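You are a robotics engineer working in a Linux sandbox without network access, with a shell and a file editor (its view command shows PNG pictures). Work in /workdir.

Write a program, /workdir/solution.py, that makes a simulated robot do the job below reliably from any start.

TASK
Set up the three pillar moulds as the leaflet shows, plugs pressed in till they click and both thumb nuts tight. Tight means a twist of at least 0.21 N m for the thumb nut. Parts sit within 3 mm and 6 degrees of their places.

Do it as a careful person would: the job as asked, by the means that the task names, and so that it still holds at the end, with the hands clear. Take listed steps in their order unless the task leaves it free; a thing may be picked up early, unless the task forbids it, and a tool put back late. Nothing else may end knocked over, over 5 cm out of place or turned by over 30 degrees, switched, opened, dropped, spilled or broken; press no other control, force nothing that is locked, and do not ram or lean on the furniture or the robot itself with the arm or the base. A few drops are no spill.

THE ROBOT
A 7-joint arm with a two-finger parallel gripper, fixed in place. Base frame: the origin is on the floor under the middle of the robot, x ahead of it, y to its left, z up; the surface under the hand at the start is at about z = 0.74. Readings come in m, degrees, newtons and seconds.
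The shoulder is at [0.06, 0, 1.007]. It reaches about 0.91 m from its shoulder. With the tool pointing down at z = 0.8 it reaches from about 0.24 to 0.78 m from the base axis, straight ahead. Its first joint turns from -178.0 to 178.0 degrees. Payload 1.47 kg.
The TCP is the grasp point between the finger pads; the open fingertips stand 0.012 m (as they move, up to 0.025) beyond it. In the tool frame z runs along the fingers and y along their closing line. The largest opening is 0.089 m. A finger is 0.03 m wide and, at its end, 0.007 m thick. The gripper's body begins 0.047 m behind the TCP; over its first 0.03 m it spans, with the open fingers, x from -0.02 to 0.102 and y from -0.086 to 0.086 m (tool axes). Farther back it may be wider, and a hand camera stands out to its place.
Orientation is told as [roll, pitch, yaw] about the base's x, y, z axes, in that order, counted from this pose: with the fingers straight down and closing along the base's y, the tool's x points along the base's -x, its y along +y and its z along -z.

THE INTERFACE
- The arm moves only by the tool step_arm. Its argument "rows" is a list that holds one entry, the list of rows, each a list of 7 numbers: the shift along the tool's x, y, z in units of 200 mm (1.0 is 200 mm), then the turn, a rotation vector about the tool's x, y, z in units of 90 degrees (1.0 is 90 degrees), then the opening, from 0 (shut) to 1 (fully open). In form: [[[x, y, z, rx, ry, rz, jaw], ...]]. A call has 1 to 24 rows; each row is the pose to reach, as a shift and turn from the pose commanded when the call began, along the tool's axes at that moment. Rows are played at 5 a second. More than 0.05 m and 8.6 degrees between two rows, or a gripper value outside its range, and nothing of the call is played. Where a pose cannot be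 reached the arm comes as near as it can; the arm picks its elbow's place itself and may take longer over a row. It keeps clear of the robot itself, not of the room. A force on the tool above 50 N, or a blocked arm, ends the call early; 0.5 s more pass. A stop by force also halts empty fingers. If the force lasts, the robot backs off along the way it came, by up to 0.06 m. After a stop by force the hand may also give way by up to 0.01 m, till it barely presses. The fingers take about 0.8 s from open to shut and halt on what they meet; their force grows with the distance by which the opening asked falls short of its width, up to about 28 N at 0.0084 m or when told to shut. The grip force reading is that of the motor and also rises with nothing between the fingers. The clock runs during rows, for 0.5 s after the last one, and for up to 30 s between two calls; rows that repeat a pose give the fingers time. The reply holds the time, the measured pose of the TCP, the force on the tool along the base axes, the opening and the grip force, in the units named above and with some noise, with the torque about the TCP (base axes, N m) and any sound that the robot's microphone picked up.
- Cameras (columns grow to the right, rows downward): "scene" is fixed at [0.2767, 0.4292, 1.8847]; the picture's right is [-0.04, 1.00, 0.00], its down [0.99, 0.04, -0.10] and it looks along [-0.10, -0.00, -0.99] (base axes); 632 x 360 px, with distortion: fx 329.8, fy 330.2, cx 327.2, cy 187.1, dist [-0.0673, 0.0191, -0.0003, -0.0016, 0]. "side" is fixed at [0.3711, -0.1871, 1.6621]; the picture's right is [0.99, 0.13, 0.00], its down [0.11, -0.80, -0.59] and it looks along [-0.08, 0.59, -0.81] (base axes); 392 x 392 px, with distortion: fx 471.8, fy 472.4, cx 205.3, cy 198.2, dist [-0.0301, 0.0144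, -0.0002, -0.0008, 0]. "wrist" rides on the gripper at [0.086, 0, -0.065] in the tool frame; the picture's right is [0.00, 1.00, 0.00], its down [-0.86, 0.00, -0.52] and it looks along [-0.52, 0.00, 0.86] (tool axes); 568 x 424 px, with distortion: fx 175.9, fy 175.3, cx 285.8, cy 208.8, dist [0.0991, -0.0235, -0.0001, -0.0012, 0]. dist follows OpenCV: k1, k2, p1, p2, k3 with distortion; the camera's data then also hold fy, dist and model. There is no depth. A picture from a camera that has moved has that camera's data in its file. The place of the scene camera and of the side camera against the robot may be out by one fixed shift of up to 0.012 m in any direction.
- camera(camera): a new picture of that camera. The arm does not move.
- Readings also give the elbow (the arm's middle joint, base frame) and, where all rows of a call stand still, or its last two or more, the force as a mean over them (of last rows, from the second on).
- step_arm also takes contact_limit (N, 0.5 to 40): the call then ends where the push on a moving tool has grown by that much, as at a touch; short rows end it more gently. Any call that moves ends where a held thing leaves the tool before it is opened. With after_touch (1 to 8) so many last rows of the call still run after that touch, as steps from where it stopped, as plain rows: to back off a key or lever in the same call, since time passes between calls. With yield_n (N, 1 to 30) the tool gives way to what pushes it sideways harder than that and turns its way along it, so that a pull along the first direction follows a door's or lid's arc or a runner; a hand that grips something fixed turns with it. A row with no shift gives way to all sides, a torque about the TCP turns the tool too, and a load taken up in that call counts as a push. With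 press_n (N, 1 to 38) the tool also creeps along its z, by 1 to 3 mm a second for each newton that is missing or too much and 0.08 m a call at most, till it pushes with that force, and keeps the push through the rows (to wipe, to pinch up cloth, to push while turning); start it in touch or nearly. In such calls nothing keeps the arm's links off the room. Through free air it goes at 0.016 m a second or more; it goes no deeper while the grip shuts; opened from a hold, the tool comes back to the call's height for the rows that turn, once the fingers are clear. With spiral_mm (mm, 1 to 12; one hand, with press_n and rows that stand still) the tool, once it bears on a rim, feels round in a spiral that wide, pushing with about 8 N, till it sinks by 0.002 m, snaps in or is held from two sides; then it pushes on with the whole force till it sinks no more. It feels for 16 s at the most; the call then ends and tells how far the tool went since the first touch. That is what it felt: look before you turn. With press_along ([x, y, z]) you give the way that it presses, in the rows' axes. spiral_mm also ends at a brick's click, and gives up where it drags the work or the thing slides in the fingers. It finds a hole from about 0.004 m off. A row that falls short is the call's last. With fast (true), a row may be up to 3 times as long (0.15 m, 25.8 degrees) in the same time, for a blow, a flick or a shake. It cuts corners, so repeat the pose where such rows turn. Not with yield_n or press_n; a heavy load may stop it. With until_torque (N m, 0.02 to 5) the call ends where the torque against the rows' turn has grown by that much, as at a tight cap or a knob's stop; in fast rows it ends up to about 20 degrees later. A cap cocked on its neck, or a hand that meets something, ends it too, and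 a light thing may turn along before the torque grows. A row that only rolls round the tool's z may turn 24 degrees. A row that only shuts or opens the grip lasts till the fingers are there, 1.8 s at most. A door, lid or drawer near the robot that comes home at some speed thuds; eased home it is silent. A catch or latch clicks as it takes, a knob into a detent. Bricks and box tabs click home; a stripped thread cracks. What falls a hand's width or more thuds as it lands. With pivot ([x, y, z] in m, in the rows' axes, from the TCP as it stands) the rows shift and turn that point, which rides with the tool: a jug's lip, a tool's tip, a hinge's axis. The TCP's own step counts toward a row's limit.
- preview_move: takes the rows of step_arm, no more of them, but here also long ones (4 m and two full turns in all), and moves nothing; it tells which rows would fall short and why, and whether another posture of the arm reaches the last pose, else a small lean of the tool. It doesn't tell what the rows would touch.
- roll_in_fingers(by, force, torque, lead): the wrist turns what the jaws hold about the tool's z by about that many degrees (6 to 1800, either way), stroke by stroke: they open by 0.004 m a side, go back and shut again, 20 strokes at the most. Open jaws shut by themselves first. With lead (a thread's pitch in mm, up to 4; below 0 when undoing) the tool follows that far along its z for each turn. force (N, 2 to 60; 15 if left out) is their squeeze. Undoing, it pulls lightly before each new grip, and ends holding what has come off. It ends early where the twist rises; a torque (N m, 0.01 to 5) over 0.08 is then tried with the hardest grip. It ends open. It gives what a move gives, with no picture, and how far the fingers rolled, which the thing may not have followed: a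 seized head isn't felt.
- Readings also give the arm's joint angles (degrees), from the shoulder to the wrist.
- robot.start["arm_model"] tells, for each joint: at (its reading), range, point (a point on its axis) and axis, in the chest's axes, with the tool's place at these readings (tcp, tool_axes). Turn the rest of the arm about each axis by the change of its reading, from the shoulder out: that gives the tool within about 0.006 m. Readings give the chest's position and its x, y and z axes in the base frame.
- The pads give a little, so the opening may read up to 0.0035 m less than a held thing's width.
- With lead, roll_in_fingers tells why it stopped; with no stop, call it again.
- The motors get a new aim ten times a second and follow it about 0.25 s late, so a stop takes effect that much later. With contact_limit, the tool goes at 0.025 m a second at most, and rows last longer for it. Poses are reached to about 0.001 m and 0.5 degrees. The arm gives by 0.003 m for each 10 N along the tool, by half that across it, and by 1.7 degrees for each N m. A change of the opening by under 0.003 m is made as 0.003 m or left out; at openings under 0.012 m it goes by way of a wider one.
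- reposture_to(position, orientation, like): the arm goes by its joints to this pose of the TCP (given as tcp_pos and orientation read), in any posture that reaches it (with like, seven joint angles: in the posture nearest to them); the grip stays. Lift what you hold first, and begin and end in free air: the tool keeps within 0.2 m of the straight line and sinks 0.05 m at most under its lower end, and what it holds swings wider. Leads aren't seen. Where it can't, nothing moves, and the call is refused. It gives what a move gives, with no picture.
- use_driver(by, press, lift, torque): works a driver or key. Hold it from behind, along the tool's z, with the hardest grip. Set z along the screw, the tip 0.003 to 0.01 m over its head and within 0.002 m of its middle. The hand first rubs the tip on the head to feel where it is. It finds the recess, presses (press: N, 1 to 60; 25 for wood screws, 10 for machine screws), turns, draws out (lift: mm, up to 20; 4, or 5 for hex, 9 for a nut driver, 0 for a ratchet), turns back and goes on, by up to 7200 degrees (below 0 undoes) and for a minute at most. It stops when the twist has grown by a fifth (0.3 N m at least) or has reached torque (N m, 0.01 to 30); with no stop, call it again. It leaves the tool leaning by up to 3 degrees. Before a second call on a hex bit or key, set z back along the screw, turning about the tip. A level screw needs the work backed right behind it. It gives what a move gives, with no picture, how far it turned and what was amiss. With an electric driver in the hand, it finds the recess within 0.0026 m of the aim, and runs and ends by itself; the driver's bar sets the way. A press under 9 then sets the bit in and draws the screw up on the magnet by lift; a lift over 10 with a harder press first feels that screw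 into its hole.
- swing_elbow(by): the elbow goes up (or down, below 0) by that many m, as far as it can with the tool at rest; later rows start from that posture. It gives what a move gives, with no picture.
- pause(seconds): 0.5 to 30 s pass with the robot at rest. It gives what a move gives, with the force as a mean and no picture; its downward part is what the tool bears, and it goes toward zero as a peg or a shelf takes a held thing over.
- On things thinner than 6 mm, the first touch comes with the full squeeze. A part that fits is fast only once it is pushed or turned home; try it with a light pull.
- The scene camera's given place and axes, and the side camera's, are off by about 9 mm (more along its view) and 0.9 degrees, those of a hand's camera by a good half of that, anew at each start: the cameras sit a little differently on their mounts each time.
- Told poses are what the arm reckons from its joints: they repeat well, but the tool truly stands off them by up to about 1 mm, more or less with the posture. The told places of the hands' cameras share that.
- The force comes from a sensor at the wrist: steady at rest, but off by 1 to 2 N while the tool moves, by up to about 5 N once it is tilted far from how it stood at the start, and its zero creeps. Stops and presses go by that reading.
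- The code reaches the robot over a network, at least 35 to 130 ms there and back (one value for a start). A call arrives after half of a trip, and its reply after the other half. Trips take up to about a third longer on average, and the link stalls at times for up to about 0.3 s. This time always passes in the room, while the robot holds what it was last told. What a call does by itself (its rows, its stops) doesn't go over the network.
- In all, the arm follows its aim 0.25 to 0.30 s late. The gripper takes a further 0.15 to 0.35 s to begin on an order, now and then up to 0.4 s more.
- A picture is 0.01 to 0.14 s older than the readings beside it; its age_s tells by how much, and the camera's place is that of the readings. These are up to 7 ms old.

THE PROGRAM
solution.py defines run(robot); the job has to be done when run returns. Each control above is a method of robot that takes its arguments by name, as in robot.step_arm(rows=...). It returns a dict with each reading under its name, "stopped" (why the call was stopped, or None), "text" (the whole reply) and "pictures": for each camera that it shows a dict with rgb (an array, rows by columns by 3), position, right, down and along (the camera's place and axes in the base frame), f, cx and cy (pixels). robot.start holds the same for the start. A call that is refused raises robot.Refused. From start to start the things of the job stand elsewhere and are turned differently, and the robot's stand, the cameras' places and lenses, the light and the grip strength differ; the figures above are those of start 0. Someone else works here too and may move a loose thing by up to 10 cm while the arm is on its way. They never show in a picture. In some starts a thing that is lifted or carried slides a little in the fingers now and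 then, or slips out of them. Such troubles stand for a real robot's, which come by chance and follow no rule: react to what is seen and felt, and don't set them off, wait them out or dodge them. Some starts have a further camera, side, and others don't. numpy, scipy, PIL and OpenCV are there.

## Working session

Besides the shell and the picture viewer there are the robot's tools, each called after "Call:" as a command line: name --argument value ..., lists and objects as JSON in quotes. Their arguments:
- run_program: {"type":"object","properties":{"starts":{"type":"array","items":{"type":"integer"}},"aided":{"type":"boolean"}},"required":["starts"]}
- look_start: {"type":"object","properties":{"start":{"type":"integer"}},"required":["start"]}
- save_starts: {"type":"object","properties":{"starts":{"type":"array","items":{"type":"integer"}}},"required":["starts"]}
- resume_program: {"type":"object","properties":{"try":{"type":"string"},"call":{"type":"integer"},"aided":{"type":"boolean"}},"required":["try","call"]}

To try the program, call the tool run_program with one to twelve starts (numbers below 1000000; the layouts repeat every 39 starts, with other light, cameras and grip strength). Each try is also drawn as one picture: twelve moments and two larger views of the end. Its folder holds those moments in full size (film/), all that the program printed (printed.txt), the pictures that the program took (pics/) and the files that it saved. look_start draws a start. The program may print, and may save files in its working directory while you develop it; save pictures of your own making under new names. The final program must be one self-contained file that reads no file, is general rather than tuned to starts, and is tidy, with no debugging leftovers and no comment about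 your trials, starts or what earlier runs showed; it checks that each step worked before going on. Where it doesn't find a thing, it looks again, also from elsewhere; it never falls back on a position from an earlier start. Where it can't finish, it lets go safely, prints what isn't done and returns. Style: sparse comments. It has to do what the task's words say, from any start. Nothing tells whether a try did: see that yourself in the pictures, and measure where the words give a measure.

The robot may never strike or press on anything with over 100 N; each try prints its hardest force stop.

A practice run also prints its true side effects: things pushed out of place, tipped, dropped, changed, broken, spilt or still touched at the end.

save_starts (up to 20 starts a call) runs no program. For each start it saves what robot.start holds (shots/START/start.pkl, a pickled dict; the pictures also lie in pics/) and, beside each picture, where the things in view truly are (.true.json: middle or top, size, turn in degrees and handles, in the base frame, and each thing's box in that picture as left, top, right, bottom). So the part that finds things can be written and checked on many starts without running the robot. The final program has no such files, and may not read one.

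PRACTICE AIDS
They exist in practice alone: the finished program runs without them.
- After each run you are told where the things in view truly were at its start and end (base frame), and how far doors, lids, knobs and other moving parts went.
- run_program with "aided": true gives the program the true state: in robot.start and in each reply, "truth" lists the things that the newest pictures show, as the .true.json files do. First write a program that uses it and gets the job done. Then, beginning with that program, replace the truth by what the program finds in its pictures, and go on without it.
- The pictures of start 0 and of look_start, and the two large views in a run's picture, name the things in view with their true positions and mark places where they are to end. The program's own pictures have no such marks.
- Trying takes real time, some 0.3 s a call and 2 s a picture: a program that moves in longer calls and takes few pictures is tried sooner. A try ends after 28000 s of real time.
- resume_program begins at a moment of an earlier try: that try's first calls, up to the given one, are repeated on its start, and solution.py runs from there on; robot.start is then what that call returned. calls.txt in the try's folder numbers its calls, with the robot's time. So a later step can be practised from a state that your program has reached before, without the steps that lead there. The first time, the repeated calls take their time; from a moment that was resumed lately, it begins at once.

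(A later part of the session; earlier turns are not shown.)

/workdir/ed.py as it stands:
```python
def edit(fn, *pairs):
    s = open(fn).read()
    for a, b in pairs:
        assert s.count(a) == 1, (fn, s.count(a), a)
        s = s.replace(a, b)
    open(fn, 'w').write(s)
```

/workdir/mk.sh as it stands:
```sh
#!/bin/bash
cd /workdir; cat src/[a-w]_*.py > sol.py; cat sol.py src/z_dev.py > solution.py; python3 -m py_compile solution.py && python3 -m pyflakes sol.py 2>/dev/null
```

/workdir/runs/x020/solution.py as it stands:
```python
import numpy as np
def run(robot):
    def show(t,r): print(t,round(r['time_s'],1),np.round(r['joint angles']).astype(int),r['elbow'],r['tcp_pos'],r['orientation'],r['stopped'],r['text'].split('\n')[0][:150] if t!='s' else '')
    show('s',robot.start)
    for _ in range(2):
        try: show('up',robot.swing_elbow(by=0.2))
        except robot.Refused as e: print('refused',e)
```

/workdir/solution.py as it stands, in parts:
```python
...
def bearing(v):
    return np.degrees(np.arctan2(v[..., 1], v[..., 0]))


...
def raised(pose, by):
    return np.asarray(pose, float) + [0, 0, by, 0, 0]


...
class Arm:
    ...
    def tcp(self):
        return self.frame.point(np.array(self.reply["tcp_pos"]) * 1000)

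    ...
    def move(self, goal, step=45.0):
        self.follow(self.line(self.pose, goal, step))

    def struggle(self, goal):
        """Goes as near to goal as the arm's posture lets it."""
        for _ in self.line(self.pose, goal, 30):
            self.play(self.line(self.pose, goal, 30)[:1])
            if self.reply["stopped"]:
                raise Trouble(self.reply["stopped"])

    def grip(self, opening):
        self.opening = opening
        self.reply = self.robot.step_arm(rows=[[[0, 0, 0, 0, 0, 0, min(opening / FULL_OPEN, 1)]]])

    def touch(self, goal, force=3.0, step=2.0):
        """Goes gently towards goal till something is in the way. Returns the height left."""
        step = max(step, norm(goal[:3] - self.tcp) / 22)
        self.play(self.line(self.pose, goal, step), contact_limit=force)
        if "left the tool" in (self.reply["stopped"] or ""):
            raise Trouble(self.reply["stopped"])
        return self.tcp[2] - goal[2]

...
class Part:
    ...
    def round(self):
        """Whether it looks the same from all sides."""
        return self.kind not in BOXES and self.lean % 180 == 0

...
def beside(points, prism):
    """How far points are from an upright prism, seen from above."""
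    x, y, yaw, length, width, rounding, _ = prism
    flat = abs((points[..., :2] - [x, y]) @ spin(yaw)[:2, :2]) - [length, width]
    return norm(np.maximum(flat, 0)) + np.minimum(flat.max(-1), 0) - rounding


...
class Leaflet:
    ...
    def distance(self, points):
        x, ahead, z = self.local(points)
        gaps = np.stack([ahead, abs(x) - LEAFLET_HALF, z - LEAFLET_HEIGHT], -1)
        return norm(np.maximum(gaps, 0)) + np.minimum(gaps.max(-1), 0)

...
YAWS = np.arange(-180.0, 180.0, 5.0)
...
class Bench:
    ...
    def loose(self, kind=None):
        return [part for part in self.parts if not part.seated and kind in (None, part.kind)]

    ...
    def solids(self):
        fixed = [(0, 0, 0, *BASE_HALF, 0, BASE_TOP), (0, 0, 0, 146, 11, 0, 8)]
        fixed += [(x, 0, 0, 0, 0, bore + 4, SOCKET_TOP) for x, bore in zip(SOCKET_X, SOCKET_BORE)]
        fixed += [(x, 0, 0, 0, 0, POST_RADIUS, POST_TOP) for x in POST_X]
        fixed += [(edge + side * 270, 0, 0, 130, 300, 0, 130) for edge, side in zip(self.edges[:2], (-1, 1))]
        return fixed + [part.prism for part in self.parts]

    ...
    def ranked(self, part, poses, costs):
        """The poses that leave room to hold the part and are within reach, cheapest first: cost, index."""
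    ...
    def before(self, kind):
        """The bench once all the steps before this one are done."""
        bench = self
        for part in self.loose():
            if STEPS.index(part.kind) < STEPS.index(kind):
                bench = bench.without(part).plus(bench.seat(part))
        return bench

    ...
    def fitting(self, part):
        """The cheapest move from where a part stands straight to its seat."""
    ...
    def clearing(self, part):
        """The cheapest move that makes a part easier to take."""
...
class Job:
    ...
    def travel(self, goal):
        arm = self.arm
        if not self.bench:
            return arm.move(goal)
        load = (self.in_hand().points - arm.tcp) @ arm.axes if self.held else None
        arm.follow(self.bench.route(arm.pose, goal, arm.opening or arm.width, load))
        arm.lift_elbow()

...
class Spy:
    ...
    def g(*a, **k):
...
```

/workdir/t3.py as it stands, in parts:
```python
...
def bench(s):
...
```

```bash
cd /workdir && cat src/d_plan.py
```

```text
# ---------------------------------------------------------------- planning

STEPS = ("plug", "tube", "bar", "nut", "pin")
SEAT_Z = {"plug": 12.0, "tube": 25.0, "bar": BAR_TOP - BAR_HEIGHT, "nut": POST_TOP, "pin": 21.0}
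GRIP_Z = {"plug": 15.0, "tube": 50.0, "bar": 3.0, "nut": 4.0, "pin": 101.0}
STEEPEST_FIT = {"plug": 0, "tube": 20, "bar": 20, "nut": 0, "pin": 65}
WOBBLES = {"plug": (0, 12, -12, 24, -24), "nut": (0, 10, -10, 18, -18)}     # leans from which a part drops onto its foot
TILTS = range(-40, 61, 5)
YAWS = np.arange(-180.0, 180.0, 5.0)
PLAY = 12.0
WALL_GAP = 6.0
PASSING = 12.0
CARRY_Z, EMPTY_Z = 18.0, 150.0


@dataclass
class Grasp:
    turn: float                 # the hand's yaw and tilt against the part's
    tilt: float
    offset: np.ndarray          # the part's waist in the tool frame

    def pose(self, part, yaw=None):
        """The hand's pose with the part between the shut fingers, and turned to yaw if one is given."""
        tilt = wrap(self.tilt + part.lean * np.cos(np.radians(self.turn)))
        if part.kind == "tube":
            tilt = wrap(2 * tilt) / 2
        pose = np.stack(np.broadcast_arrays(0.0, 0.0, 0.0, (part.yaw if yaw is None else yaw) + self.turn, tilt), -1)
        pose[..., :3] = part.waist - tool_axes(pose) @ self.offset
        return pose

    def holding(self, part, pose):
        """The part as it is held with the hand at pose."""
        return part.placed(pose[:3] + tool_axes(pose) @ self.offset, pose[3] - self.turn,
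                           (pose[4] - self.tilt) * np.cos(np.radians(self.turn)))


def grasp_of(part, turn=0, tilt=0, along=0):
    """With the hand at this tilt; along is how far from its middle the bar is held."""
    axes, tip = tool_axes([0, 0, 0, part.yaw + turn, tilt]), tip_reach(part.width)
    slant = wrap(tilt - part.lean * np.cos(np.radians(turn)))
    if part.tipped:
        depth, rise = min(part.waist[2] - 2, 9), abs(axes[2, 0])
        inside = min(depth / (2 * rise + 1e-6), 15.5)
        return Grasp(turn, slant, np.array([np.sign(tilt) * (inside - 15.5), 0, tip - (depth - inside * rise) / -axes[2, 2]]))
    off_middle = -np.clip(0.3 * tilt, -10, 10)
    corner = (15.5 - abs(off_middle)) * abs(axes[2, 0])
    crossing = part.at + along * heading(part.yaw) + (GRIP_Z[part.kind] + corner) * UP
    return Grasp(turn, slant, [off_middle, 0, tip] + (part.waist - crossing) @ axes)


@dataclass
class Move:
    cost: float
    part: Part
    yaw: float                  # the side from which a round part is taken
    grasp: Grasp
    goal: Part


def cheapest(moves):
    return min(filter(None, moves), key=lambda move: move.cost, default=None)


def prism_distance(points, prism):
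    side, above = beside(points, prism), points[..., 2] - prism[6]
    return np.hypot(np.maximum(side, 0), np.maximum(above, 0)) + np.minimum(np.maximum(side, above), 0)


@functools.lru_cache(None)
def hand_points(opening):
    return np.vstack(hand_pieces(opening))


def tip_height(poses, opening):
    tilt = np.radians(poses[..., 4])
    return poses[..., 2] - tip_reach(opening) * np.cos(tilt) - 15.5 * abs(np.sin(tilt))


def hovering(pose, part):
    """The pose raised till the fingertips are just over the part."""
    return raised(pose, part.top + 25 - tip_height(pose, part.width))


@dataclass
class Bench:
    """What stands where, and how the hand can get at it."""
    arm: Arm
    leaflet: Leaflet
    edges: np.ndarray
    parts: list = field(default_factory=list)
    failed: list = field(default_factory=list)      # hand poses at which a part could not be taken

    def loose(self, kind=None):
        return [part for part in self.parts if not part.seated and kind in (None, part.kind)]

    def without(self, *parts):
        return replace(self, parts=[part for part in self.parts if part not in parts])

    def plus(self, *parts):
        return replace(self, parts=self.parts + list(parts))

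    def solids(self):
        fixed = [(0, 0, 0, *BASE_HALF, 0, BASE_TOP), (0, 0, 0, 146, 11, 0, 8)]
        fixed += [(x, 0, 0, 0, 0, bore + 4, SOCKET_TOP) for x, bore in zip(SOCKET_X, SOCKET_BORE)]
        fixed += [(x, 0, 0, 0, 0, POST_RADIUS, POST_TOP) for x in POST_X]
        fixed += [(edge + side * 270, 0, 0, 130, 300, 0, 130) for edge, side in zip(self.edges[:2], (-1, 1))]
        return fixed + [part.prism for part in self.parts]

    def floor(self, place):
        return BASE_TOP * (beside(place, self.solids()[0]) < 0)

    def gap(self, points, enough=25.0):
        """The least distance from these points to anything but the table top."""
        least = min(enough, self.edges[3] + WALL_GAP - points[:, 1].max(), self.leaflet.distance(points).min())
        low, high = points.min(0), points.max(0)
        for shape in self.solids():
            reach = np.hypot(*shape[3:5]) + shape[5] + least
            if low[2] < shape[6] + least and (low[:2] - reach < shape[:2]).all() and (high[:2] + reach > shape[:2]).all():
                near = points[points[:, 2] < shape[6] + max(least, 1)]
                least = min(least, prism_distance(near, shape).min(initial=least))
        return least

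    def clearance(self, pose, opening, load=None):
        """The room round the hand, the forearm and a load given in the tool frame."""
        hand = hand_points(round(opening))
        points = pose[:3] + (hand if load is None else np.vstack([hand, load])) @ tool_axes(pose).T
        least = min(self.gap(points), points[:len(hand)][hand[:, 2] < -20, 2].min() - 3)
        if abs(pose[4]) > 22 and least > 0:
            arm = self.arm.posture(pose)
            links = np.vstack([np.linspace(arm.head, arm.wrist, 4), np.linspace(arm.wrist, arm.elbow, 12)])
            least = min(least, self.gap(links, 85) - 60)
        return least

    def above(self, poses, part):
        """The poses raised till the part is clear of all that stands on the table."""
        top = max([POST_TOP] + [other.top for other in self.parts])
        return poses + [0, 0, max(top + 20 - part.points[:, 2].min(), 20), 0, 0]

    def ranked(self, part, poses, costs):
        """The poses that leave room to hold the part and are within reach, cheapest first: cost, index."""
        costs = costs + self.arm.posture([poses, self.above(poses, part)]).strain.max(0)
        for pose in self.failed:
            costs = costs + 25 * ((norm(poses[:, :3] - pose[:3]) < 20) & (abs(wrap(poses[:, 3] - pose[3])) < 40))
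        queue = sorted((cost, False, k) for k, cost in enumerate(costs) if np.isfinite(cost))
        while queue:
            cost, checked, k = heapq.heappop(queue)
            if checked:
                yield cost, k
                continue
            room = self.clearance(poses[k], part.width + PLAY)
            if room > 2.5:
                heapq.heappush(queue, (cost + 0.2 * max(0, 14 - room) ** 2, True, k))

    def grasps(self, part, steepest=180, reach=100):
        """The ways to take a part, cheapest first and one for each slant in the fingers; reach limits a bar's along."""
        others = self.without(part)
        yaws = YAWS if part.round else np.array([part.yaw])
        alongs = range(-reach, reach + 1, 20) if part.kind == "bar" else [0]
        options = [(grasp_of(part, turn, tilt, along), 0.5 * abs(tilt) + 0.15 * abs(along))
                   for turn in ((0,) if part.round else (0, 180)) for tilt in TILTS for along in alongs]
        options = [(grasp, cost) for grasp, cost in options if abs(grasp.tilt) <= steepest]
        if not options:
            return
        poses = np.vstack([grasp.pose(part, yaws) for grasp, _ in options])
        slants = set()
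        for cost, k in others.ranked(part, poses, np.repeat([cost for _, cost in options], len(yaws))):
            grasp = options[k // len(yaws)][0]
            if (grasp.turn, grasp.tilt) not in slants:
                slants.add((grasp.turn, grasp.tilt))
                yield Move(cost, part, yaws[k % len(yaws)], grasp, None)

    def can_take(self, part):
        return next(self.grasps(part), None) is not None

    def seat(self, part):
        """The part as it is to stand just after it has been put in."""
        x = {"bar": 0.0}.get(part.kind, SOCKET_X[part.size])
        if part.kind in ("nut", "pin"):
            taken = [other.at[0] for other in self.parts if other.seated and other.kind == part.kind]
            x = next(x for x in (POST_X if part.kind == "nut" else SOCKET_X) if all(abs(x - used) > 20 for used in taken))
        return replace(part, at=np.array([x, 0.0, SEAT_Z[part.kind]]), yaw=0.0, lean=0.0, seated=True)

    def before(self, kind):
        """The bench once all the steps before this one are done."""
        bench = self
        for part in self.loose():
            if STEPS.index(part.kind) < STEPS.index(kind):
                bench = bench.without(part).plus(bench.seat(part))
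        return bench

    def stroke(self, nut):
        """The hand's first and last yaw in the widest free clockwise turn of a nut on its post."""
        bench = replace(self, parts=[])
        nut = replace(nut, at=np.array([*nut.at[:2], BAR_TOP]))
        yaws = bearing(nut.at - self.arm.shoulder) + np.arange(160, -161, -10)
        free = [bench.clearance(pose, nut.width + PLAY + 4) > 6 for pose in grasp_of(nut).pose(nut, yaws)]
        turns = [(yaws[a], yaws[b]) for a in range(len(yaws)) for b in range(a, min(a + 18, len(yaws))) if all(free[a:b + 1])]
        return max(turns, key=lambda turn: turn[0] - turn[1] - 0.01 * abs(sum(turn) - 2 * yaws[16]), default=(yaws[16],) * 2)

    def fitting(self, part):
        """The cheapest move from where a part stands straight to its seat."""
        if part.tipped and (part.kind != "pin" or abs(part.lean) != RESTS["pin"][0]):
            return None
        goal, best = self.seat(part), None
        under = {"tube": "plug", "bar": "tube", "nut": "bar", "pin": "bar"}.get(part.kind)
        others = self.without(part, *[other for other in self.parts if other.seated and other.kind == under])
        yaws = np.zeros(1) if part.kind == "bar" else np.array(self.stroke(goal)[:1]) if part.kind == "nut" else YAWS
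        for move in self.grasps(part, STEEPEST_FIT[part.kind], 40):
            if best and move.cost >= best.cost:
                break
            for cost, k in itertools.islice(others.ranked(goal, move.grasp.pose(goal, yaws), 0), 1):
                cost += move.cost + 0.5 * abs(move.grasp.tilt) * (not part.tipped)
                best = cheapest([best, replace(move, cost=cost, goal=replace(goal, yaw=yaws[k]))])
        return best

    def parking(self, part, leans):
        """The cheapest move that leaves a part at one of these leans where the next one is easy."""
        others = self.without(part)
        then = others.before(part.kind)
        left, right, front, back = self.edges
        spots = plane_grid(np.arange(left + 60, right - 59, 25), np.arange(front + 55, back - 70, 20), 0).reshape(-1, 3)
        room = np.min([beside(spots, prism) for prism in others.solids()] + [self.leaflet.distance(spots)], 0) - part.radius
        spots, costs = spots[room > 15], (0.3 * np.maximum(0, 90 - room) + 0.03 * norm(spots - part.at) + 0.1 * abs(spots[:, 1]))[room > 15]
        for move in self.grasps(part):
            shapes = [part.resting(np.zeros(3), 0, lean) for lean in leans]
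            shapes = [shape for shape in shapes if TILTS[0] - 10 <= move.grasp.pose(shape)[4] <= TILTS[-1]]
            options = list(itertools.product(shapes, YAWS[::3]))
            if not options:
                continue
            poses = np.array([move.grasp.pose(shape, yaw) for shape, yaw in options])
            drops = np.maximum(0, -tip_height(poses, part.width))
            poses[:, 2] += drops
            wobbles = np.array([0 if shape.tipped else abs(shape.lean) / 2 for shape, _ in options])
            poses = (poses[:, None] + np.pad(spots, ((0, 0), (0, 2)))).reshape(-1, 5)
            tried = []
            for cost, k in others.ranked(part, poses, np.add.outer(drops + wobbles, costs).ravel()):
                (shape, yaw), spot = options[k // len(spots)], spots[k % len(spots)]
                if any(norm(spot - old) < 60 and (shape.round or abs(wrap(yaw - old_yaw)) < 40) for old, old_yaw in tried):
                    continue
                goal = part.resting(spot, yaw, shape.lean)
                x, y, _ = goal.points.T
                if others.gap(goal.points * [1, 1, 0]) < 15 or y.min() < front + 25 or abs(x).max() > right - 15:
                    continue
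                settled = goal if goal.tipped else part.resting(spot, yaw, 0)
                if then.plus(settled).easy(settled):
                    return replace(move, goal=goal)
                tried.append((spot, yaw))
                if len(tried) > 8:
                    break
        return None

    def easy(self, part):
        """Whether a part can be fitted, or else stood up, from where it is."""
        if part.tipped and part.kind != "pin":
            return self.parking(part, WOBBLES.get(part.kind, [0])) is not None
        move = self.fitting(part)
        return move is not None and move.cost < (80 if part.tipped else 45)

    def clearing(self, part):
        """The cheapest move that makes a part easier to take."""
        move = None
        if part.kind != "pin":
            move = self.parking(part, WOBBLES.get(part.kind, [0]) if part.tipped else [0])
        if not move and (part.tipped or part.kind == "pin"):
            move = self.parking(part, [RESTS[part.kind][0], -RESTS[part.kind][0]][:1 + part.round])
        return move

    def next_move(self):
        kind = next(kind for kind in STEPS if self.loose(kind))
        movable = [part for part in self.loose() if part.kind != "pin" or part.tipped]
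        for part in movable:
            if part.kind != kind and abs(part.at[0]) < 300 and not self.before(part.kind).can_take(part):
                move = self.clearing(part)
                if move:
                    return move
        move = cheapest(map(self.fitting, self.loose(kind)))
        if not move or move.cost > (80 if move.part.tipped else 45):
            detours = filter(None, (self.clearing(part) for part in movable if part.kind == kind))
            move = cheapest([move] + [replace(detour, cost=detour.cost + 45) for detour in detours])
        if move:
            return move
        for part in sorted(self.loose(), key=lambda part: (part not in movable, min(norm(part.at - other.at) for other in self.loose(kind)))):
            freed = self.without(part)
            if any(freed.fitting(other) or freed.clearing(other) for other in freed.loose(kind)):
                move = self.clearing(part)
                if move:
                    return move
        raise Trouble(f"the hand finds no room to take and fit a {kind}")

    def lifted(self, pose, opening, load):
        """The pose raised till the hand and its load pass over everything. Loads are carried low."""
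        points = hand_points(round(opening))[::3]
        points = pose[:3] + (points if load is None else np.vstack([points, load])) @ tool_axes(pose).T
        lift = max(0, (EMPTY_Z if load is None else CARRY_Z) - points[:, 2].min())
        for prism in self.solids():
            low = points[points[:, 2] < prism[6] + PASSING - lift]
            if len(low) and beside(pose, prism) < 300:
                lift = max(lift, prism[6] + PASSING - low[beside(low, prism) < PASSING, 2].min(initial=np.inf))
        return raised(pose, lift)

    def route(self, start, goal, opening, load=None):
        """Poses from start to a place at or over goal, clear of everything."""
        def room(pose):
            return min(self.clearance(pose, opening, load), self.arm.posture(pose).leeway + 8)

        def steps(a, b):
            return self.arm.line(nodes[a], nodes[b], 40 if load is None else 24)

        @functools.lru_cache(None)
        def leg(a, b):
            poses = []
            for pose in steps(a, b):
                poses.append(self.lifted(pose, opening, load))
                if room(poses[-1]) < needed:
                    return np.inf, []
            return sum(1 + (pose[2] - z) / 25 * (load is not None) for pose in poses) + 1, poses

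        z = min(start[2], goal[2])
        ends = [np.array([*end[:2], z, *end[3:]]) for end in (start, goal)]
        first, last = (self.lifted(np.array(end), opening, load) for end in (start, goal))
        needed = min(PASSING - 4, room(first) - 1, room(last) - 1)
        hubs = [np.array([x, y, z, end[3], tilt]) for end in ends for y in (-15.0, -60.0)
                for x in (end[0], 0.6 * end[0] + 0.4 * self.arm.shoulder[0])
                for tilt in {round(end[4]), round(end[4]) if load is not None else 0}]
        nodes = ends + [hub for hub in hubs if self.arm.posture(hub).leeway > 0]
        queue, reached = [(0, 0, [0])], set()
        while queue:
            _, checked, path = heapq.heappop(queue)
            if path[-1] in reached:
                continue
            cost = sum(leg(a, b)[0] for a, b in zip(path, path[1:]))
            if not checked:
                if np.isfinite(cost):
                    heapq.heappush(queue, (cost + (path[-1] != 1) * len(steps(path[-1], 1)), 1, path))
            elif path[-1] == 1:
                poses = np.array([first] + [pose for a, b in zip(path, path[1:]) for pose in leg(a, b)[1]])
                poses[-1, 2] = max(poses[-1, 2], last[2])
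                apart = abs(np.subtract.outer(*[np.arange(len(poses))] * 2))
                poses[:, 2] = (poses[:, 2] - 25 * np.maximum(apart - 1, 0)).max(1)
                return [*self.arm.line(start, poses[0], 30), *poses]
            else:
                reached.add(path[-1])
                for k in set(range(len(nodes))) - reached:
                    rest = len(steps(path[-1], k)) + (k != 1) * len(steps(k, 1))
                    heapq.heappush(queue, (cost + rest, 0, path + [k]))
        raise Trouble("there is no clear way for the hand")
```

```bash
cd /workdir && cat src/e_job.py; cat src/z_dev.py; cat src/x_drop.py
```

```text
# ---------------------------------------------------------------- the job

KIT = ([("plug", size) for size in (0, 1, 2)] + [("tube", size) for size in (2, 1, 0)]
       + [("bar", 0)] + [("nut", 0)] * 2 + [("pin", 0)] * 3)
SURE = {"plug": 0.65, "tube": 0.55, "bar": 0.5, "nut": 0.6, "pin": 0.75}
THREAD_LEAD = 1.25
TIGHT = 0.3
ATTEMPTS = 10


class Job:
    def __init__(self, robot):
        self.arm = Arm(robot)
        self.mount = np.zeros(6)
        self.bench = None
        self.held = None            # the move under way, once its part is in the fingers
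        self.tight = False

    # ------------------------------------------------------------ looking

    def look(self, margin=3):
        arm = self.arm
        view = View(arm.picture()).locate(arm.frame, self.mount)
        view.hide_hand(arm.tcp, arm.axes, arm.width, margin)
        view.balance()
        return view

    def find_base(self):
        """A rough frame from any camera; the arm steps aside while it hides the base."""
        arm = self.arm
        pictures = arm.robot.start["pictures"]
        for swing in (0, 40, -80, 120, None):
            error, frame = min((spot_base(View(picture)) for picture in pictures.values()), key=lambda found: found[0])
            if error < 45:
                return frame
            if swing is not None:
                azimuth = bearing(arm.tcp - arm.shoulder) + swing
                arm.move([*(arm.shoulder + 280 * heading(azimuth))[:2], 420, azimuth + arm.posture(arm.pose).twist / 2, 0])
                pictures = {camera: arm.picture(camera) for camera in pictures}
        raise Trouble("the mould base is not in sight")

    def circle_base(self):
        """Pictures of the base from five sides. They correct the rough frame."""
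        arm = self.arm
        x, y, z, yaw, tilt = arm.pose
        arm.move([x, min(y, -20), max(z, 330), yaw, tilt])
        side = 1 if arm.posture(arm.pose).twist > 0 else -1
        views = []
        for x, y, z, turn in ((40, -20, 270, 90), (60, -20, 185, 90), (0, -45, 185, 0),
                              (-60, -20, 185, -90), (-40, -20, 270, -90)):
            arm.move([side * x, y, z, 90 + side * turn, 0])
            views.append(self.look(12))
        frames = [frame for error, frame in map(spot_base, views[::4]) if error < 45] or [arm.frame]
        arm.frame = Frame((frames[0].origin + frames[-1].origin) / 2,
                          frames[0].yaw + wrap(frames[-1].yaw - frames[0].yaw) / 2)
        arm.move(arm.pose + [0, -20, 0, 0, 0])
        return views

    def sweep(self, shift=0.0, height=340.0, margin=3):
        """Pictures of the whole table."""
        arm = self.arm
        views = []
        for x in (np.arange(-450, 451, 150) + shift) * (1 if arm.tcp[0] < 0 else -1):
            tilt = np.interp(norm([x, 20] - arm.shoulder[:2]), [400, 785], [10, 33])
            eye = np.array([x, 75 - 2.5 * tilt - abs(shift) / 2, height])
            pose = np.array([0, 0, 0, bearing(eye - arm.shoulder), tilt])
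            pose[:3] = eye - tool_axes(pose) @ CAMERA_IN_TOOL
            while arm.posture(pose).slack < 20:
                pose[:3] -= 5 * heading(pose[3])
            self.travel(pose)
            views.append(self.look(margin))
        return views

    def survey(self, shift):
        """Measures what is fixed. Returns the pictures of the table."""
        arm = self.arm
        arm.unwind(arm.pose)
        views = self.circle_base() + self.sweep(shift, margin=12)
        frame, mount, share = calibrate(views, arm.frame)
        if share < 0.6:
            raise Trouble("the mould base could not be measured")
        arm.frame, self.mount = frame, mount
        for view in views:
            view.locate(frame, mount).balance()
        leaflet = find_leaflet(views)
        self.bench = Bench(arm, leaflet, find_table(views, leaflet))
        return views[5:]

    def look_round(self, top):
        """Close pictures, from three sides, of a thing that reaches up to this point."""
        marker = Part("nut", at=top - NUT_HEIGHT * UP)
        poses = np.array([raised(hovering(grasp_of(marker, 0, tilt).pose(marker, yaw), marker), lift)
                          for tilt in (-25, -10, 10, 30) for yaw in YAWS[::3] for lift in (0, 40, 100)])
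        costs = 0.3 * (abs(poses[:, 4] + 15) + poses[:, 2])
        self.arm.opening = marker.width + PLAY
        views = []
        for _ in range(3):
            for _, k in itertools.islice(self.bench.ranked(marker, poses, costs), 1):
                costs = costs + 0.6 * np.maximum(0, 90 - abs(wrap(poses[:, 3] - poses[k, 3])))
                self.travel(poses[k])
                self.arm.touch(poses[k], 5, 4)
                views.append(self.look())
        return views

    def examine(self, part, place):
        """Looks closely how a part rests near that place, and notes it. Tells whether it is there."""
        bench = self.bench
        views = self.look_round(np.array([*place[:2], bench.floor(place) + min(2 * part.radius, part.height + 10)]))
        place = spot_tipped(part, views, bench.leaflet, around(place, 45), [other.prism for other in bench.parts])
        share, seen = recognise(part, place, bench.floor(place), views)
        if norm((seen.waist - place)[:2]) > 5:
            share, seen = best_fit([(share, seen), recognise(part, seen.waist, bench.floor(seen.waist), views)])
        if share > 0.5:
            bench.parts.append(seen)
        return share > 0.5

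    def search(self, part, views):
        """Examines the likeliest places for a part that may have fallen over."""
        bench = self.bench
        taken = [other.prism for other in bench.parts] if part.kind in WOBBLES else bench.solids()
        for _ in range(3):
            place = spot_tipped(part, views, bench.leaflet, bench.edges, taken)
            if self.examine(part, place):
                return
            taken.append((*place[:2], 0, 0, 0, 25, 0))

    def note(self, part, views, area):
        """Notes a part if it stands within that area."""
        bench = self.bench
        score, part = spot(part, views, bench.leaflet, area, [other for other in bench.parts if other.kind != "block"])
        if score > SURE[part.kind]:
            bench.parts.append(measure(part, views)[1])

    def note_block(self):
        """The pin block is where the upright pins are."""
        bench = self.bench
        pins = np.array([pin.at for pin in bench.loose("pin") if not pin.tipped])
        blocks = [part for part in bench.parts if part.kind == "block"]
        if len(pins) == 3 or len(pins) and all(beside(pins, block.prism).max() > 0 for block in blocks):
            row = max((a - b for a in pins for b in pins), key=norm)
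            block = Part("block", at=pins.mean(0) * [1, 1, 0], yaw=bearing(row), seated=True)
            bench.parts = bench.without(*blocks).plus(block).parts

    def missing(self):
        kit = collections.Counter(KIT)
        kit.subtract((part.kind, part.size) for part in (self.bench.parts if self.bench else []))
        return [Part(kind, size, PIN_FOOT * (kind == "pin") * UP) for kind, size in kit.elements()]

    def take_stock(self, views):
        """Finds all the parts that are not in place yet, looking again from elsewhere for any that don't show."""
        bench = self.bench
        known, untouched = bench.loose(), not bench.parts
        bench.parts = bench.without(*known).parts
        for part in known:
            if not part.tipped:
                self.note(part, views, around(part.at, 8))
        for elsewhere in ((50, 300), (-50, 370), None):
            known = list(bench.parts)
            for part in self.missing():
                self.note(part, views, bench.edges)
            self.note_block()
            for part in bench.without(*known).loose():
                if part.kind in WOBBLES and not untouched:          # these look the same upside down
                    bench.parts.remove(part)
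                    self.examine(part, part.at)
            for part in self.missing():
                if part.kind in RESTS and (not untouched or not elsewhere):
                    self.search(part, views)
            if not self.missing() or not elsewhere:
                return
            views = self.sweep(*elsewhere)

    def sight(self, part):
        """Corrects the part's place by a new picture."""
        view = self.look()
        share, seen = measure(part, [view])
        if not part.tipped:
            score, spotted = spot(part, [view], self.bench.leaflet, around(part.at, 8))
            other_share, other = measure(spotted, [view])
            if other_share + score - 0.5 > share:
                share, seen = other_share + score - 0.5, other
        if share < 0.45 or norm(seen.waist - part.waist) > 6:
            raise Trouble(f"the {part} is not where it was")
        part.at, part.yaw = seen.at, seen.yaw

    def in_hand(self):
        return self.held.grasp.holding(self.held.part, self.arm.pose)

    def check_hold(self, directions, guesses):
        """Sees how far the held part sits off its place in the fingers along the first of the directions."""
        part, grasp = self.held.part, self.held.grasp
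        if part.kind != "pin" and not part.tipped:
            views, expected = [self.look(1)], self.in_hand()
            share, seen = best_fit(measure(replace(expected, at=expected.at + guess * directions[0]), views, directions, (3, 2))
                                   for guess in guesses)
            if share > 0.5:
                grasp.offset = grasp.offset + (seen.waist - expected.waist) @ self.arm.axes * [1, 0, 1]

    def confirm(self, goal):
        """Checks that a part stands where it was put, and notes it."""
        def astray(part):
            return norm(part.at - goal.at) > 6 or part.at[2] - goal.at[2] > 3 and part.kind != "nut"

        bench = self.bench
        bench.parts.append(goal)
        share, seen = measure(goal, [self.look()], [UP, heading(self.arm.pose[3] + 90)], (4, 3, 2))
        if share < 0.4 or astray(seen):
            views = self.look_round(np.array([*goal.at[:2], goal.top]))
            share, seen = best_fit(measure(replace(goal, at=goal.at + rise * UP), views, np.eye(3), (8, 5, 3, 2))
                                   for rise in range(0, 50, 10))
            if share < 0.4:
                bench.parts.remove(goal)
                raise Trouble(f"the {goal} is not where it was put")
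            if astray(seen):
                goal.at, goal.seated = seen.at, False

    # ------------------------------------------------------------ moving things

    def travel(self, goal):
        arm = self.arm
        if not self.bench:
            return arm.move(goal)
        load = (self.in_hand().points - arm.tcp) @ arm.axes if self.held else None
        arm.follow(self.bench.route(arm.pose, goal, arm.opening or arm.width, load))
        arm.lift_elbow()

    def straighten(self):
        arm = self.arm
        azimuth = bearing(-arm.shoulder)
        pose = np.array([*(arm.shoulder + 300 * heading(azimuth))[:2], 400, azimuth, 0])
        try:
            self.travel(pose)
        except Trouble:
            arm.struggle(np.r_[arm.tcp[:2], pose[2], arm.pose[3:]])
            arm.struggle(np.r_[pose[:3], arm.pose[3:]])
        arm.unwind(pose)

    def reach_down(self, pose, part):
        if self.arm.touch(pose, 5, 4) > 2:
            raise Trouble(f"something is in the way of the hand at the {part}")

    def pick(self, move):
        arm, bench, part, grasp = self.arm, self.bench, move.part, move.grasp
        part.yaw = move.yaw
        arm.opening = part.width + PLAY
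        bench.failed.append(grasp.pose(part))
        self.travel(bench.above(grasp.pose(part), part))
        self.sight(part)
        self.reach_down(hovering(grasp.pose(part), part), part)
        self.sight(part)
        pose = grasp.pose(part)
        arm.move(raised(pose, arm.tcp[2] - pose[2] - 12))
        self.reach_down(pose, part)
        arm.grip(0)
        if abs(arm.width - part.width) > 2.5:
            raise Trouble(f"the grip missed the {part}")
        bench.failed.pop()
        bench.parts.remove(part)
        grasp.offset = grasp.offset + (pose[:3] - arm.tcp) @ arm.axes * [1, 0, 1]
        self.held = move
        self.check_hold([heading(pose[3]), heading(pose[3] + 90)], (0, -3, 3))

    def carry(self, goal, height):
        """Brings the held part this far over goal. Returns the hand's pose with the part at goal."""
        def there():
            pose = self.held.grasp.pose(goal)
            return raised(pose, max(0, -tip_height(pose, self.held.part.width)))

        self.travel(raised(there(), height + 8))
        self.check_hold([-UP, heading(there()[3] + 90)], (0, 4, 8, 12))
        self.arm.move(raised(there(), height), 30)
        return there()

    def let_go(self, goal):
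        arm = self.arm
        arm.grip(self.held.part.width + PLAY)
        self.held = None
        arm.move(hovering(arm.pose, goal), 20)

    def set_down(self, goal):
        pose = self.carry(goal, 10)
        if self.arm.touch(raised(pose, -6)) > 14:
            raise Trouble(f"there is no room to set the {goal} down")

    def fit_plug(self, goal):
        arm = self.arm
        pose = self.carry(goal, 15)
        if arm.touch(raised(pose, -3), 4) > 6.5:
            arm.press(30, spiral_mm=4)
        for force in (25, 38, 38):
            if "snap" not in arm.reply.get("heard", ""):
                arm.press(force, 12)
        if "snap" not in arm.reply.get("heard", ""):
            raise Trouble(f"the {goal} does not click")

    def slide_on(self, goal, depth, force):
        arm = self.arm
        pose = self.carry(goal, depth + 8)
        for _ in range(3):
            if arm.touch(np.r_[arm.tcp[:2], pose[2] - 4, pose[3:]]) < 7:
                return
            arm.press(force, spiral_mm=4)
        raise Trouble(f"the {goal} does not go home")

    def fit_tube(self, goal):
        self.slide_on(goal, PLUG_HEIGHT - PLUG_FLANGE, 12)

    def fit_bar(self, goal):
        self.slide_on(goal, POST_TOP - SEAT_Z["bar"], 10)

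    def fit_nut(self, goal):
        arm = self.arm
        arm.touch(raised(self.carry(goal, 8), -6))
        arm.press(8, spiral_mm=3)
        goal.at[2] -= 2
        if self.screw(goal, 1700, 15):
            raise Trouble("a nut binds on its post")

    def screw(self, nut, angle, force):
        """Turns a nut down by that angle, or till it is tight, and tells which."""
        arm = self.arm
        first, last = self.bench.stroke(nut)
        slips = 0
        while angle > 10:
            if arm.opening:
                arm.move(grasp_of(nut).pose(nut, first))
            turned = arm.roll(min(angle, first - last), force, TIGHT, THREAD_LEAD)
            nut.at[2] = max(nut.at[2] - THREAD_LEAD * turned / 360, BAR_TOP)
            angle -= turned
            stop = arm.reply["stopped"] or ""
            slips += "slip" in stop
            if "torque asked" in stop or slips > 3 and float(re.search(r"([\d.]+) N m", stop)[1]) > 0.23:
                return True
            if stop and "slip" not in stop or slips > 6:
                raise Trouble(stop)
        return False

    def tighten(self, nut):
        pose = grasp_of(nut).pose(nut, self.bench.stroke(nut)[0])
        self.arm.opening = nut.width + PLAY
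        self.travel(raised(pose, 25))
        self.reach_down(pose, nut)
        if not self.screw(nut, 3000, 40):
            raise Trouble("a nut does not get tight")

    def fit_pin(self, goal):
        """Pecks round till the tip goes into its hole in the bar, or in the block."""
        arm = self.arm
        depth = (BAR_TOP if goal.seated else BLOCK_HEIGHT) - goal.at[2]
        pose = self.carry(goal, depth + 14)
        ahead, aside = heading(pose[3]), heading(pose[3] + 90)
        offsets = [1.2 * (i + j % 2 / 2) * ahead + j * aside for i in range(-7, 8) for j in range(-3, 4)]
        for offset in sorted(offsets, key=lambda offset: np.hypot(offset @ ahead, 2.2 * offset @ aside))[:70]:
            aim = pose + [*offset, 0, 0]
            arm.move(np.r_[aim[:2], arm.tcp[2], aim[3:]])
            if arm.touch(raised(aim, depth - 8), 1.5, 1) < 2:
                break
            arm.move(raised(arm.pose, 3))
        else:
            raise Trouble("a pin does not find its hole")
        if arm.touch(raised(aim, -3), 3, 5) > 45:
            raise Trouble("a pin does not go home")

    def put(self, goal):
        into_place = goal.seated or goal.kind == "pin" and not goal.tipped
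        (getattr(self, "fit_" + goal.kind) if into_place else self.set_down)(goal)
        self.let_go(goal)

    def transfer(self, move):
        goal = move.goal
        self.pick(move)
        self.put(goal)
        if goal.seated or not (goal.tipped or move.part.tipped):
            self.confirm(goal)
        elif not self.examine(goal, goal.waist):
            raise Trouble(f"the {goal} is not where it was put")

    def step(self):
        bench = self.bench
        if self.arm.wound:
            self.straighten()
        if self.tight or any(part.kind != "pin" for part in bench.loose()):
            return self.transfer(bench.next_move())
        nuts = [part for part in bench.parts if part.kind == "nut"]
        for nut in (nuts[1], nuts[0], nuts[1]):
            self.tighten(nut)
        self.tight = True

    def back_off(self):
        """Puts back what is still in the fingers and lifts the empty hand."""
        arm, move = self.arm, self.held
        with contextlib.suppress(Trouble, arm.robot.Refused):
            if move and abs(arm.width - move.part.width) < 3:
                arm.move(raised(arm.pose, 25), 10)
                self.put(move.part)
        if self.held and abs(arm.width - move.part.width) < 3:
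            arm.touch(raised(arm.pose, -max(self.in_hand().points[:, 2].min(), 0)))
        if not arm.opening:
            arm.grip(min(arm.width + PLAY, FULL_OPEN))
        dropped, self.held = self.held, None
        with contextlib.suppress(Trouble):
            near = dropped and norm((arm.tcp - move.grasp.pose(move.goal)[:3])[:2]) < 10
            arm.move(raised(arm.pose, max(0, 190 - arm.tcp[2])))
            if near and move.goal.seated and move.part.kind != "plug":
                self.confirm(move.goal)

    def work(self):
        self.arm.frame = self.find_base()
        for attempt in range(ATTEMPTS):
            try:
                if self.bench:
                    self.straighten()
                    self.take_stock(self.sweep())
                else:
                    self.take_stock(self.survey(shift=50 * (attempt % 2)))
                while self.bench.loose() and not self.missing():
                    self.step()
                return self.straighten()
            except (Trouble, self.arm.robot.Refused) as trouble:
                print(f"Setback: {trouble}.")
                self.back_off()

    def undone(self):
        loose = self.bench.loose() if self.bench else []
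        return ([f"{part} not found" for part in self.missing()] + [f"{part} not fitted" for part in loose]
                + ["nuts not tight"] * (not self.tight))


def run(robot):
    job = Job(robot)
    try:
        job.work()
    except (Trouble, robot.Refused) as trouble:
        print(f"Stopped: {trouble}.")
    print(f"Not done: {', '.join(job.undone())}." if job.undone() else "Done.")


# ======== development wrapper (not part of the final program)
import pickle, time, traceback, re
np.set_printoptions(precision=1, suppress=True, linewidth=200)
LOG = []; TXT = open('trace.txt', 'w'); JOB = [None]; DEPTH = [0]
def note(*a): print('  ' * DEPTH[0] + ' '.join(str(x) for x in a), file=TXT, flush=True)
def short(x):
    if isinstance(x, Part): return '%s%s%s' % (x, '*' * x.seated, np.round([*x.at, x.yaw] + [x.lean] * bool(x.lean), 1))
    if isinstance(x, Move): return 'M(%s y%.0f turn%.0f slant%.0f c%.0f -> %s)' % (short(x.part), x.yaw, x.grasp.turn, x.grasp.tilt, x.cost, short(x.goal))
    if isinstance(x, (float, np.floating)): return '%.2f' % x
    if isinstance(x, (list, tuple)): return '[%d]' % len(x) if len(x) > 4 or any(isinstance(v, View) for v in x) else '(' + ' '.join(map(short, x)) + ')'
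    if isinstance(x, np.ndarray): return str(x) if x.size < 10 else 'arr'
    if isinstance(x, (int, str, bool, np.bool_, type(None))): return str(x)
    return '_'
class Spy:
    def __init__(s, r): s.r = r; s.start = r.start; s.Refused = r.Refused; s.n = 0
    def __getattr__(s, name):
        def call(**k):
            s.n += 1
            rep = getattr(s.r, name)(**k); job = JOB[0]; arm = job.arm
            keep = {a: b for a, b in rep.items() if a not in ('pictures', 'text')}
            if name == 'camera':
                LOG.append((s.n, 'cam', rep['pictures'], {a: b for a, b in arm.reply.items() if a not in ('pictures', 'text', 'arm_model')}, keep, (arm.frame.origin, arm.frame.yaw, job.mount)))
                tr = [(t['name'], arm.frame.point(np.array(t['centre']) * 1000), t['tilt'], wrap(t['yaw'] - arm.frame.yaw)) for t in rep.get('truth', []) or [] if 'centre' in t and 'tilt' in t]
                tr = sorted(tr, key=lambda t: norm(t[1] - arm.tcp + [0, 0, 25]))[:1] if job.bench else []
                note('#%d cam' % s.n, *['TRUE %s %s rel %s tilt %s yaw %.0f' % (n, p, (p - arm.tcp) @ arm.axes, t, y) for n, p, t, y in tr])
            elif 'tcp_pos' in rep:
                old = arm.reply; arm.reply = rep
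                odd = {re.sub('the tool ', '', a)[:24]: b for a, b in keep.items() if a not in ('time_s', 'tcp_pos', 'orientation', 'contact_force', 'wrist_torque', 'grip_width', 'gripper_force', 'joint angles', 'elbow', 'chest position', 'chest axes', 'stopped', 'mean force', 'truth') and not a.startswith(('stopped in row', 'joints allow'))}
                opts = {a: b for a, b in k.items() if a not in ('rows', 'press_along', 'position', 'orientation', 'like')}
                line = '#%d t%.0f %s %s p%s w%.1f F%s' % (s.n, rep['time_s'], name[:4], opts or '', arm.pose, arm.width, np.array(rep['contact_force']))
                if name != 'step_arm': line += ' T%.2f' % rep['wrist_torque'][2]
                line += ' q%s' % np.round(rep['joint angles']).astype(int)[[0, 2, 4, 6]]
                stop = re.sub('stopped in row |; the commanded.*', '', rep['stopped'] or '').replace('the force on the tool changed by as much as was asked', 'TOUCH')[:110]
                note(('!' if opts or odd or stop or name != 'step_arm' else '.') + line, stop, str(odd)[:260] if odd else '')
                LOG.append((s.n, name, opts, keep)); arm.reply = old
            return rep
        return call
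def traced(owner, name, enter=True):
    f = getattr(owner, name) if owner else globals()[name]
    def g(*a, **k):
        if enter: note('>', name, *[short(x) for x in a[1:]]); DEPTH[0] += 1
        try: r = f(*a, **k)
        except Trouble as t:
            if not hasattr(t, 'told'): t.told = 1; note('TROUBLE', t)
            raise
        finally: DEPTH[0] -= enter
        if not enter: note('=', name, short(r))
        return r
    setattr(owner, name, g) if owner else globals().__setitem__(name, g)
for n in list(vars(Job)):
    if callable(getattr(Job, n)) and n not in ('__init__', 'look', 'work', 'travel', 'in_hand', 'missing', 'step', 'undone', 'note', 'note_block', 'put'): traced(Job, n)
_measure = measure
for n in ('spot', 'measure', 'calibrate', 'find_table', 'spot_tipped'): traced(None, n, False)
_recognise = recognise
def recognise(*a):
    loud = measure; globals()['measure'] = _measure
    try: r = _recognise(*a)
    finally: globals()['measure'] = loud
    note('= recognise', short(r)); return r
_init = Job.__init__
def _new(self, robot): _init(self, robot); JOB[0] = self
Job.__init__ = _new
_run = run
def run(robot):
    t = time.process_time()
    try: _run(Spy(robot))
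    except Exception: print(traceback.format_exc()[-700:])
    job = JOB[0]; b = job.bench
    if b: note('leaflet', b.leaflet, 'edges', b.edges, 'shoulder', job.arm.shoulder, 'mount', job.mount)
    pickle.dump((LOG, b and (b.leaflet.at, b.leaflet.yaw, b.edges, None, [vars(p) for p in b.parts])), open('log.pkl', 'wb'))
    print('t %.0f cpu %.0f' % (job.arm.reply['time_s'], time.process_time() - t))

def _work(self):
    self.arm.frame = self.find_base(); self.take_stock(self.survey(0)); arm, bench = self.arm, self.bench
    rng = np.random.default_rng(int(abs(arm.shoulder[0]) * 10))
    used = []; todo = [rng.choice(bench.loose(k)) for k in DROP]
    for part in dict.fromkeys(todo):
        m = next(bench.grasps(part, 20), None)
        if not m: continue
        try:
            if arm.wound: self.straighten()
            self.pick(m)
            G = plane_grid(np.r_[-400:-250:10, 250:400:10], np.arange(-10, 100, 10), 0).reshape(-1, 3)
            x, y, _ = G[np.min([beside(G, p) for p in bench.solids() + used], 0).argmax()]; used.append((x, y, 0, 0, 0, 30, 0))
            goal = np.array([x, y, {'pin': 150, 'tube': 110}.get(part.kind, 90), 0, 0.]); goal[3] = bearing(goal[:3] - arm.shoulder)
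            self.travel(goal); goal = arm.pose; goal[4] = -rng.uniform(45, 60); goal[3] += rng.choice([-90, 90]); goal[2] += 25; arm.move(goal)
            arm.grip(80)
        except Trouble as t: print(t)
        self.held = None; arm.opening = 60; arm.move(raised(arm.pose, max(0, 220 - arm.tcp[2])))
    stale = True; stuck = []
    for _ in range(14):
        try:
            if stale:
                self.straighten(); self.take_stock(self.sweep()); stale = False
                print('stock', [(str(p), round(p.lean)) for p in bench.loose() if p.lean], 'missing', [str(p) for p in self.missing()])
            moves = [m for m in (bench.clearing(p) for p in bench.loose() if p.lean and p.kind != 'pin') if m]
            if not moves: break
            if arm.wound: self.straighten()
            m = moves[0]; self.transfer(m); print(m.part, round(m.part.lean), '>', round(m.goal.lean), '=', round(bench.parts[-1].lean), end='; ')
        except Trouble as t:
            print('T', t); self.back_off(); stale = True
    print('end', [(str(p), round(p.lean)) for p in bench.loose() if p.lean], [(t['name'], t['tilt']) for t in {(t['name'], t['size'][0]): t for l in LOG if l[1] == 'cam' for t in l[4].get('truth', []) if 'tilt' in t}.values() if t['tilt'] > 5 and t['name'].split()[-1] in STEPS])
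Job.work = _work
Job.undone = lambda self: []
DROP = ('tube', 'plug', 'nut')
```

```bash
cd /workdir && ls runs | tail -30; for s in 26 28; do echo == $s; cat runs/024_start$s/printed.txt; grep -n "blocked" runs/024_start$s/trace.txt | cut -c1-260; done
```

```text
018_start9
019_start1
019_start14
019_start18
019_start9
021_start17
021_start4
022_start11
022_start15
022_start16
022_start19
022_start20
022_start21
022_start22
022_start23
022_start24
022_start29
022_start35
022_start6
023_start20
023_start25
023_start26
023_start27
024_start26
024_start28
024_start31
024_start32
024_start33
024_start34
x020
== 26
there is no clear way for the hand
stopped in row 8: the arm was blocked; the commanded pose is now the measured one
Stopped: a pose is out of reach.
Done.
t 111 cpu 14
138:!#62 t110 step  p[392.8  65.9  99.4  92.2 -22.5] w27.3 F[-0.2  0.6 -0.8] q[ 11  10 -19 -28] 8: the arm was blocked {'out of reach, approached': 'row 8 (row 8: the arm is stretched; short by 0.002 m and 7.0 degrees)', 'the wrist leant on somet': '', 'hardes
== 28
stopped in row 8: the arm was blocked (hand on something outside); the commanded pose is now the measured one
Stopped: stopped in row 3: the arm was blocked; the commanded pose is now the measured one.
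Done.
t 120 cpu 12
141:!#65 t119 step  p[352.8  77.2 109.   88.8 -22.8] w27.2 F[-0.4  0.3 -0.3] q[-30 -12  -4 -37] 8: the arm was blocked (hand on something outside) {'the wrist leant on somet': '', 'hardest press of base, t': '60 N', 'stops so far': 1}
142:!#66 t120 step  p[353.1  76.8 141.   88.8 -22.9] w60.4 F[ 0.6 -0.4  0.6] q[-30 -12  -4 -38] 3: the arm was blocked {'the wrist leant on somet': '', 'hardest press of base, t': '60 N', 'stops so far': 2}
```

```bash
cd /workdir && python3 - <<'E'
from ed import edit
edit('src/x_drop.py', ("""            x, y, _ = G[np.min([beside(G, p) for p in bench.solids() + used], 0).argmax()]; used.append((x, y, 0, 0, 0, 30, 0))
            goal = np.array([x, y, {'pin': 150, 'tube': 110}.get(part.kind, 90), 0, 0.]); goal[3] = bearing(goal[:3] - arm.shoulder)
            self.travel(goal); goal = arm.pose; goal[4] = -rng.uniform(45, 60); goal[3] += rng.choice([-90, 90]); goal[2] += 25; arm.move(goal)
            arm.grip(80)
""", """            room = np.min([beside(G, p) for p in bench.solids() + used] + [bench.leaflet.distance(G)], 0)
            G, room = G[room > 50], room[room > 50]
            P = np.array([[*g[:2], {'pin': 125, 'tube': 100}.get(part.kind, 90), yaw, t] for g in G for yaw in YAWS[::6] for t in (-40, 45)])
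            cost = -0.3 * np.minimum(np.repeat(room, len(P) // len(G)), 110) + 8 * rng.random(len(P)) - 0.3 * abs(P[:, 4] - m.grasp.tilt)
            goal = P[next(bench.ranked(part, P, cost))[1]]; used.append((*goal[:2], 0, 0, 0, 50, 0))
            self.travel(goal); arm.touch(goal, 3, 4)
            arm.grip(80)
"""), ("self.held = None; arm.opening = 60; arm.move(raised(arm.pose, max(0, 220 - arm.tcp[2])))", "self.held = None; arm.opening = 60; arm.struggle(raised(arm.pose, max(0, 220 - arm.tcp[2])))"),
("""            moves = [m for m in (bench.clearing(p) for p in bench.loose() if p.lean and p.kind != 'pin') if m]
""", """            moves = [m for m in (bench.clearing(p) for p in bench.loose() if p.lean and p.kind != 'pin') if m]
            for p in bench.loose('pin'):
                if p.lean and not moves:
                    ok = bench.before('pin').fitting(p); print('pin', round(p.lean), 'fit', ok and round(ok.cost), end='; ')
                    if not ok or ok.cost > 80: moves = [m for m in [bench.clearing(p)] if m]
"""), ("DROP = ('tube', 'plug', 'nut')", "DROP = ('tube', 'pin')"))
E
./mk.sh; cat src/x_drop.py >> solution.py
```

```text
(no output)
```

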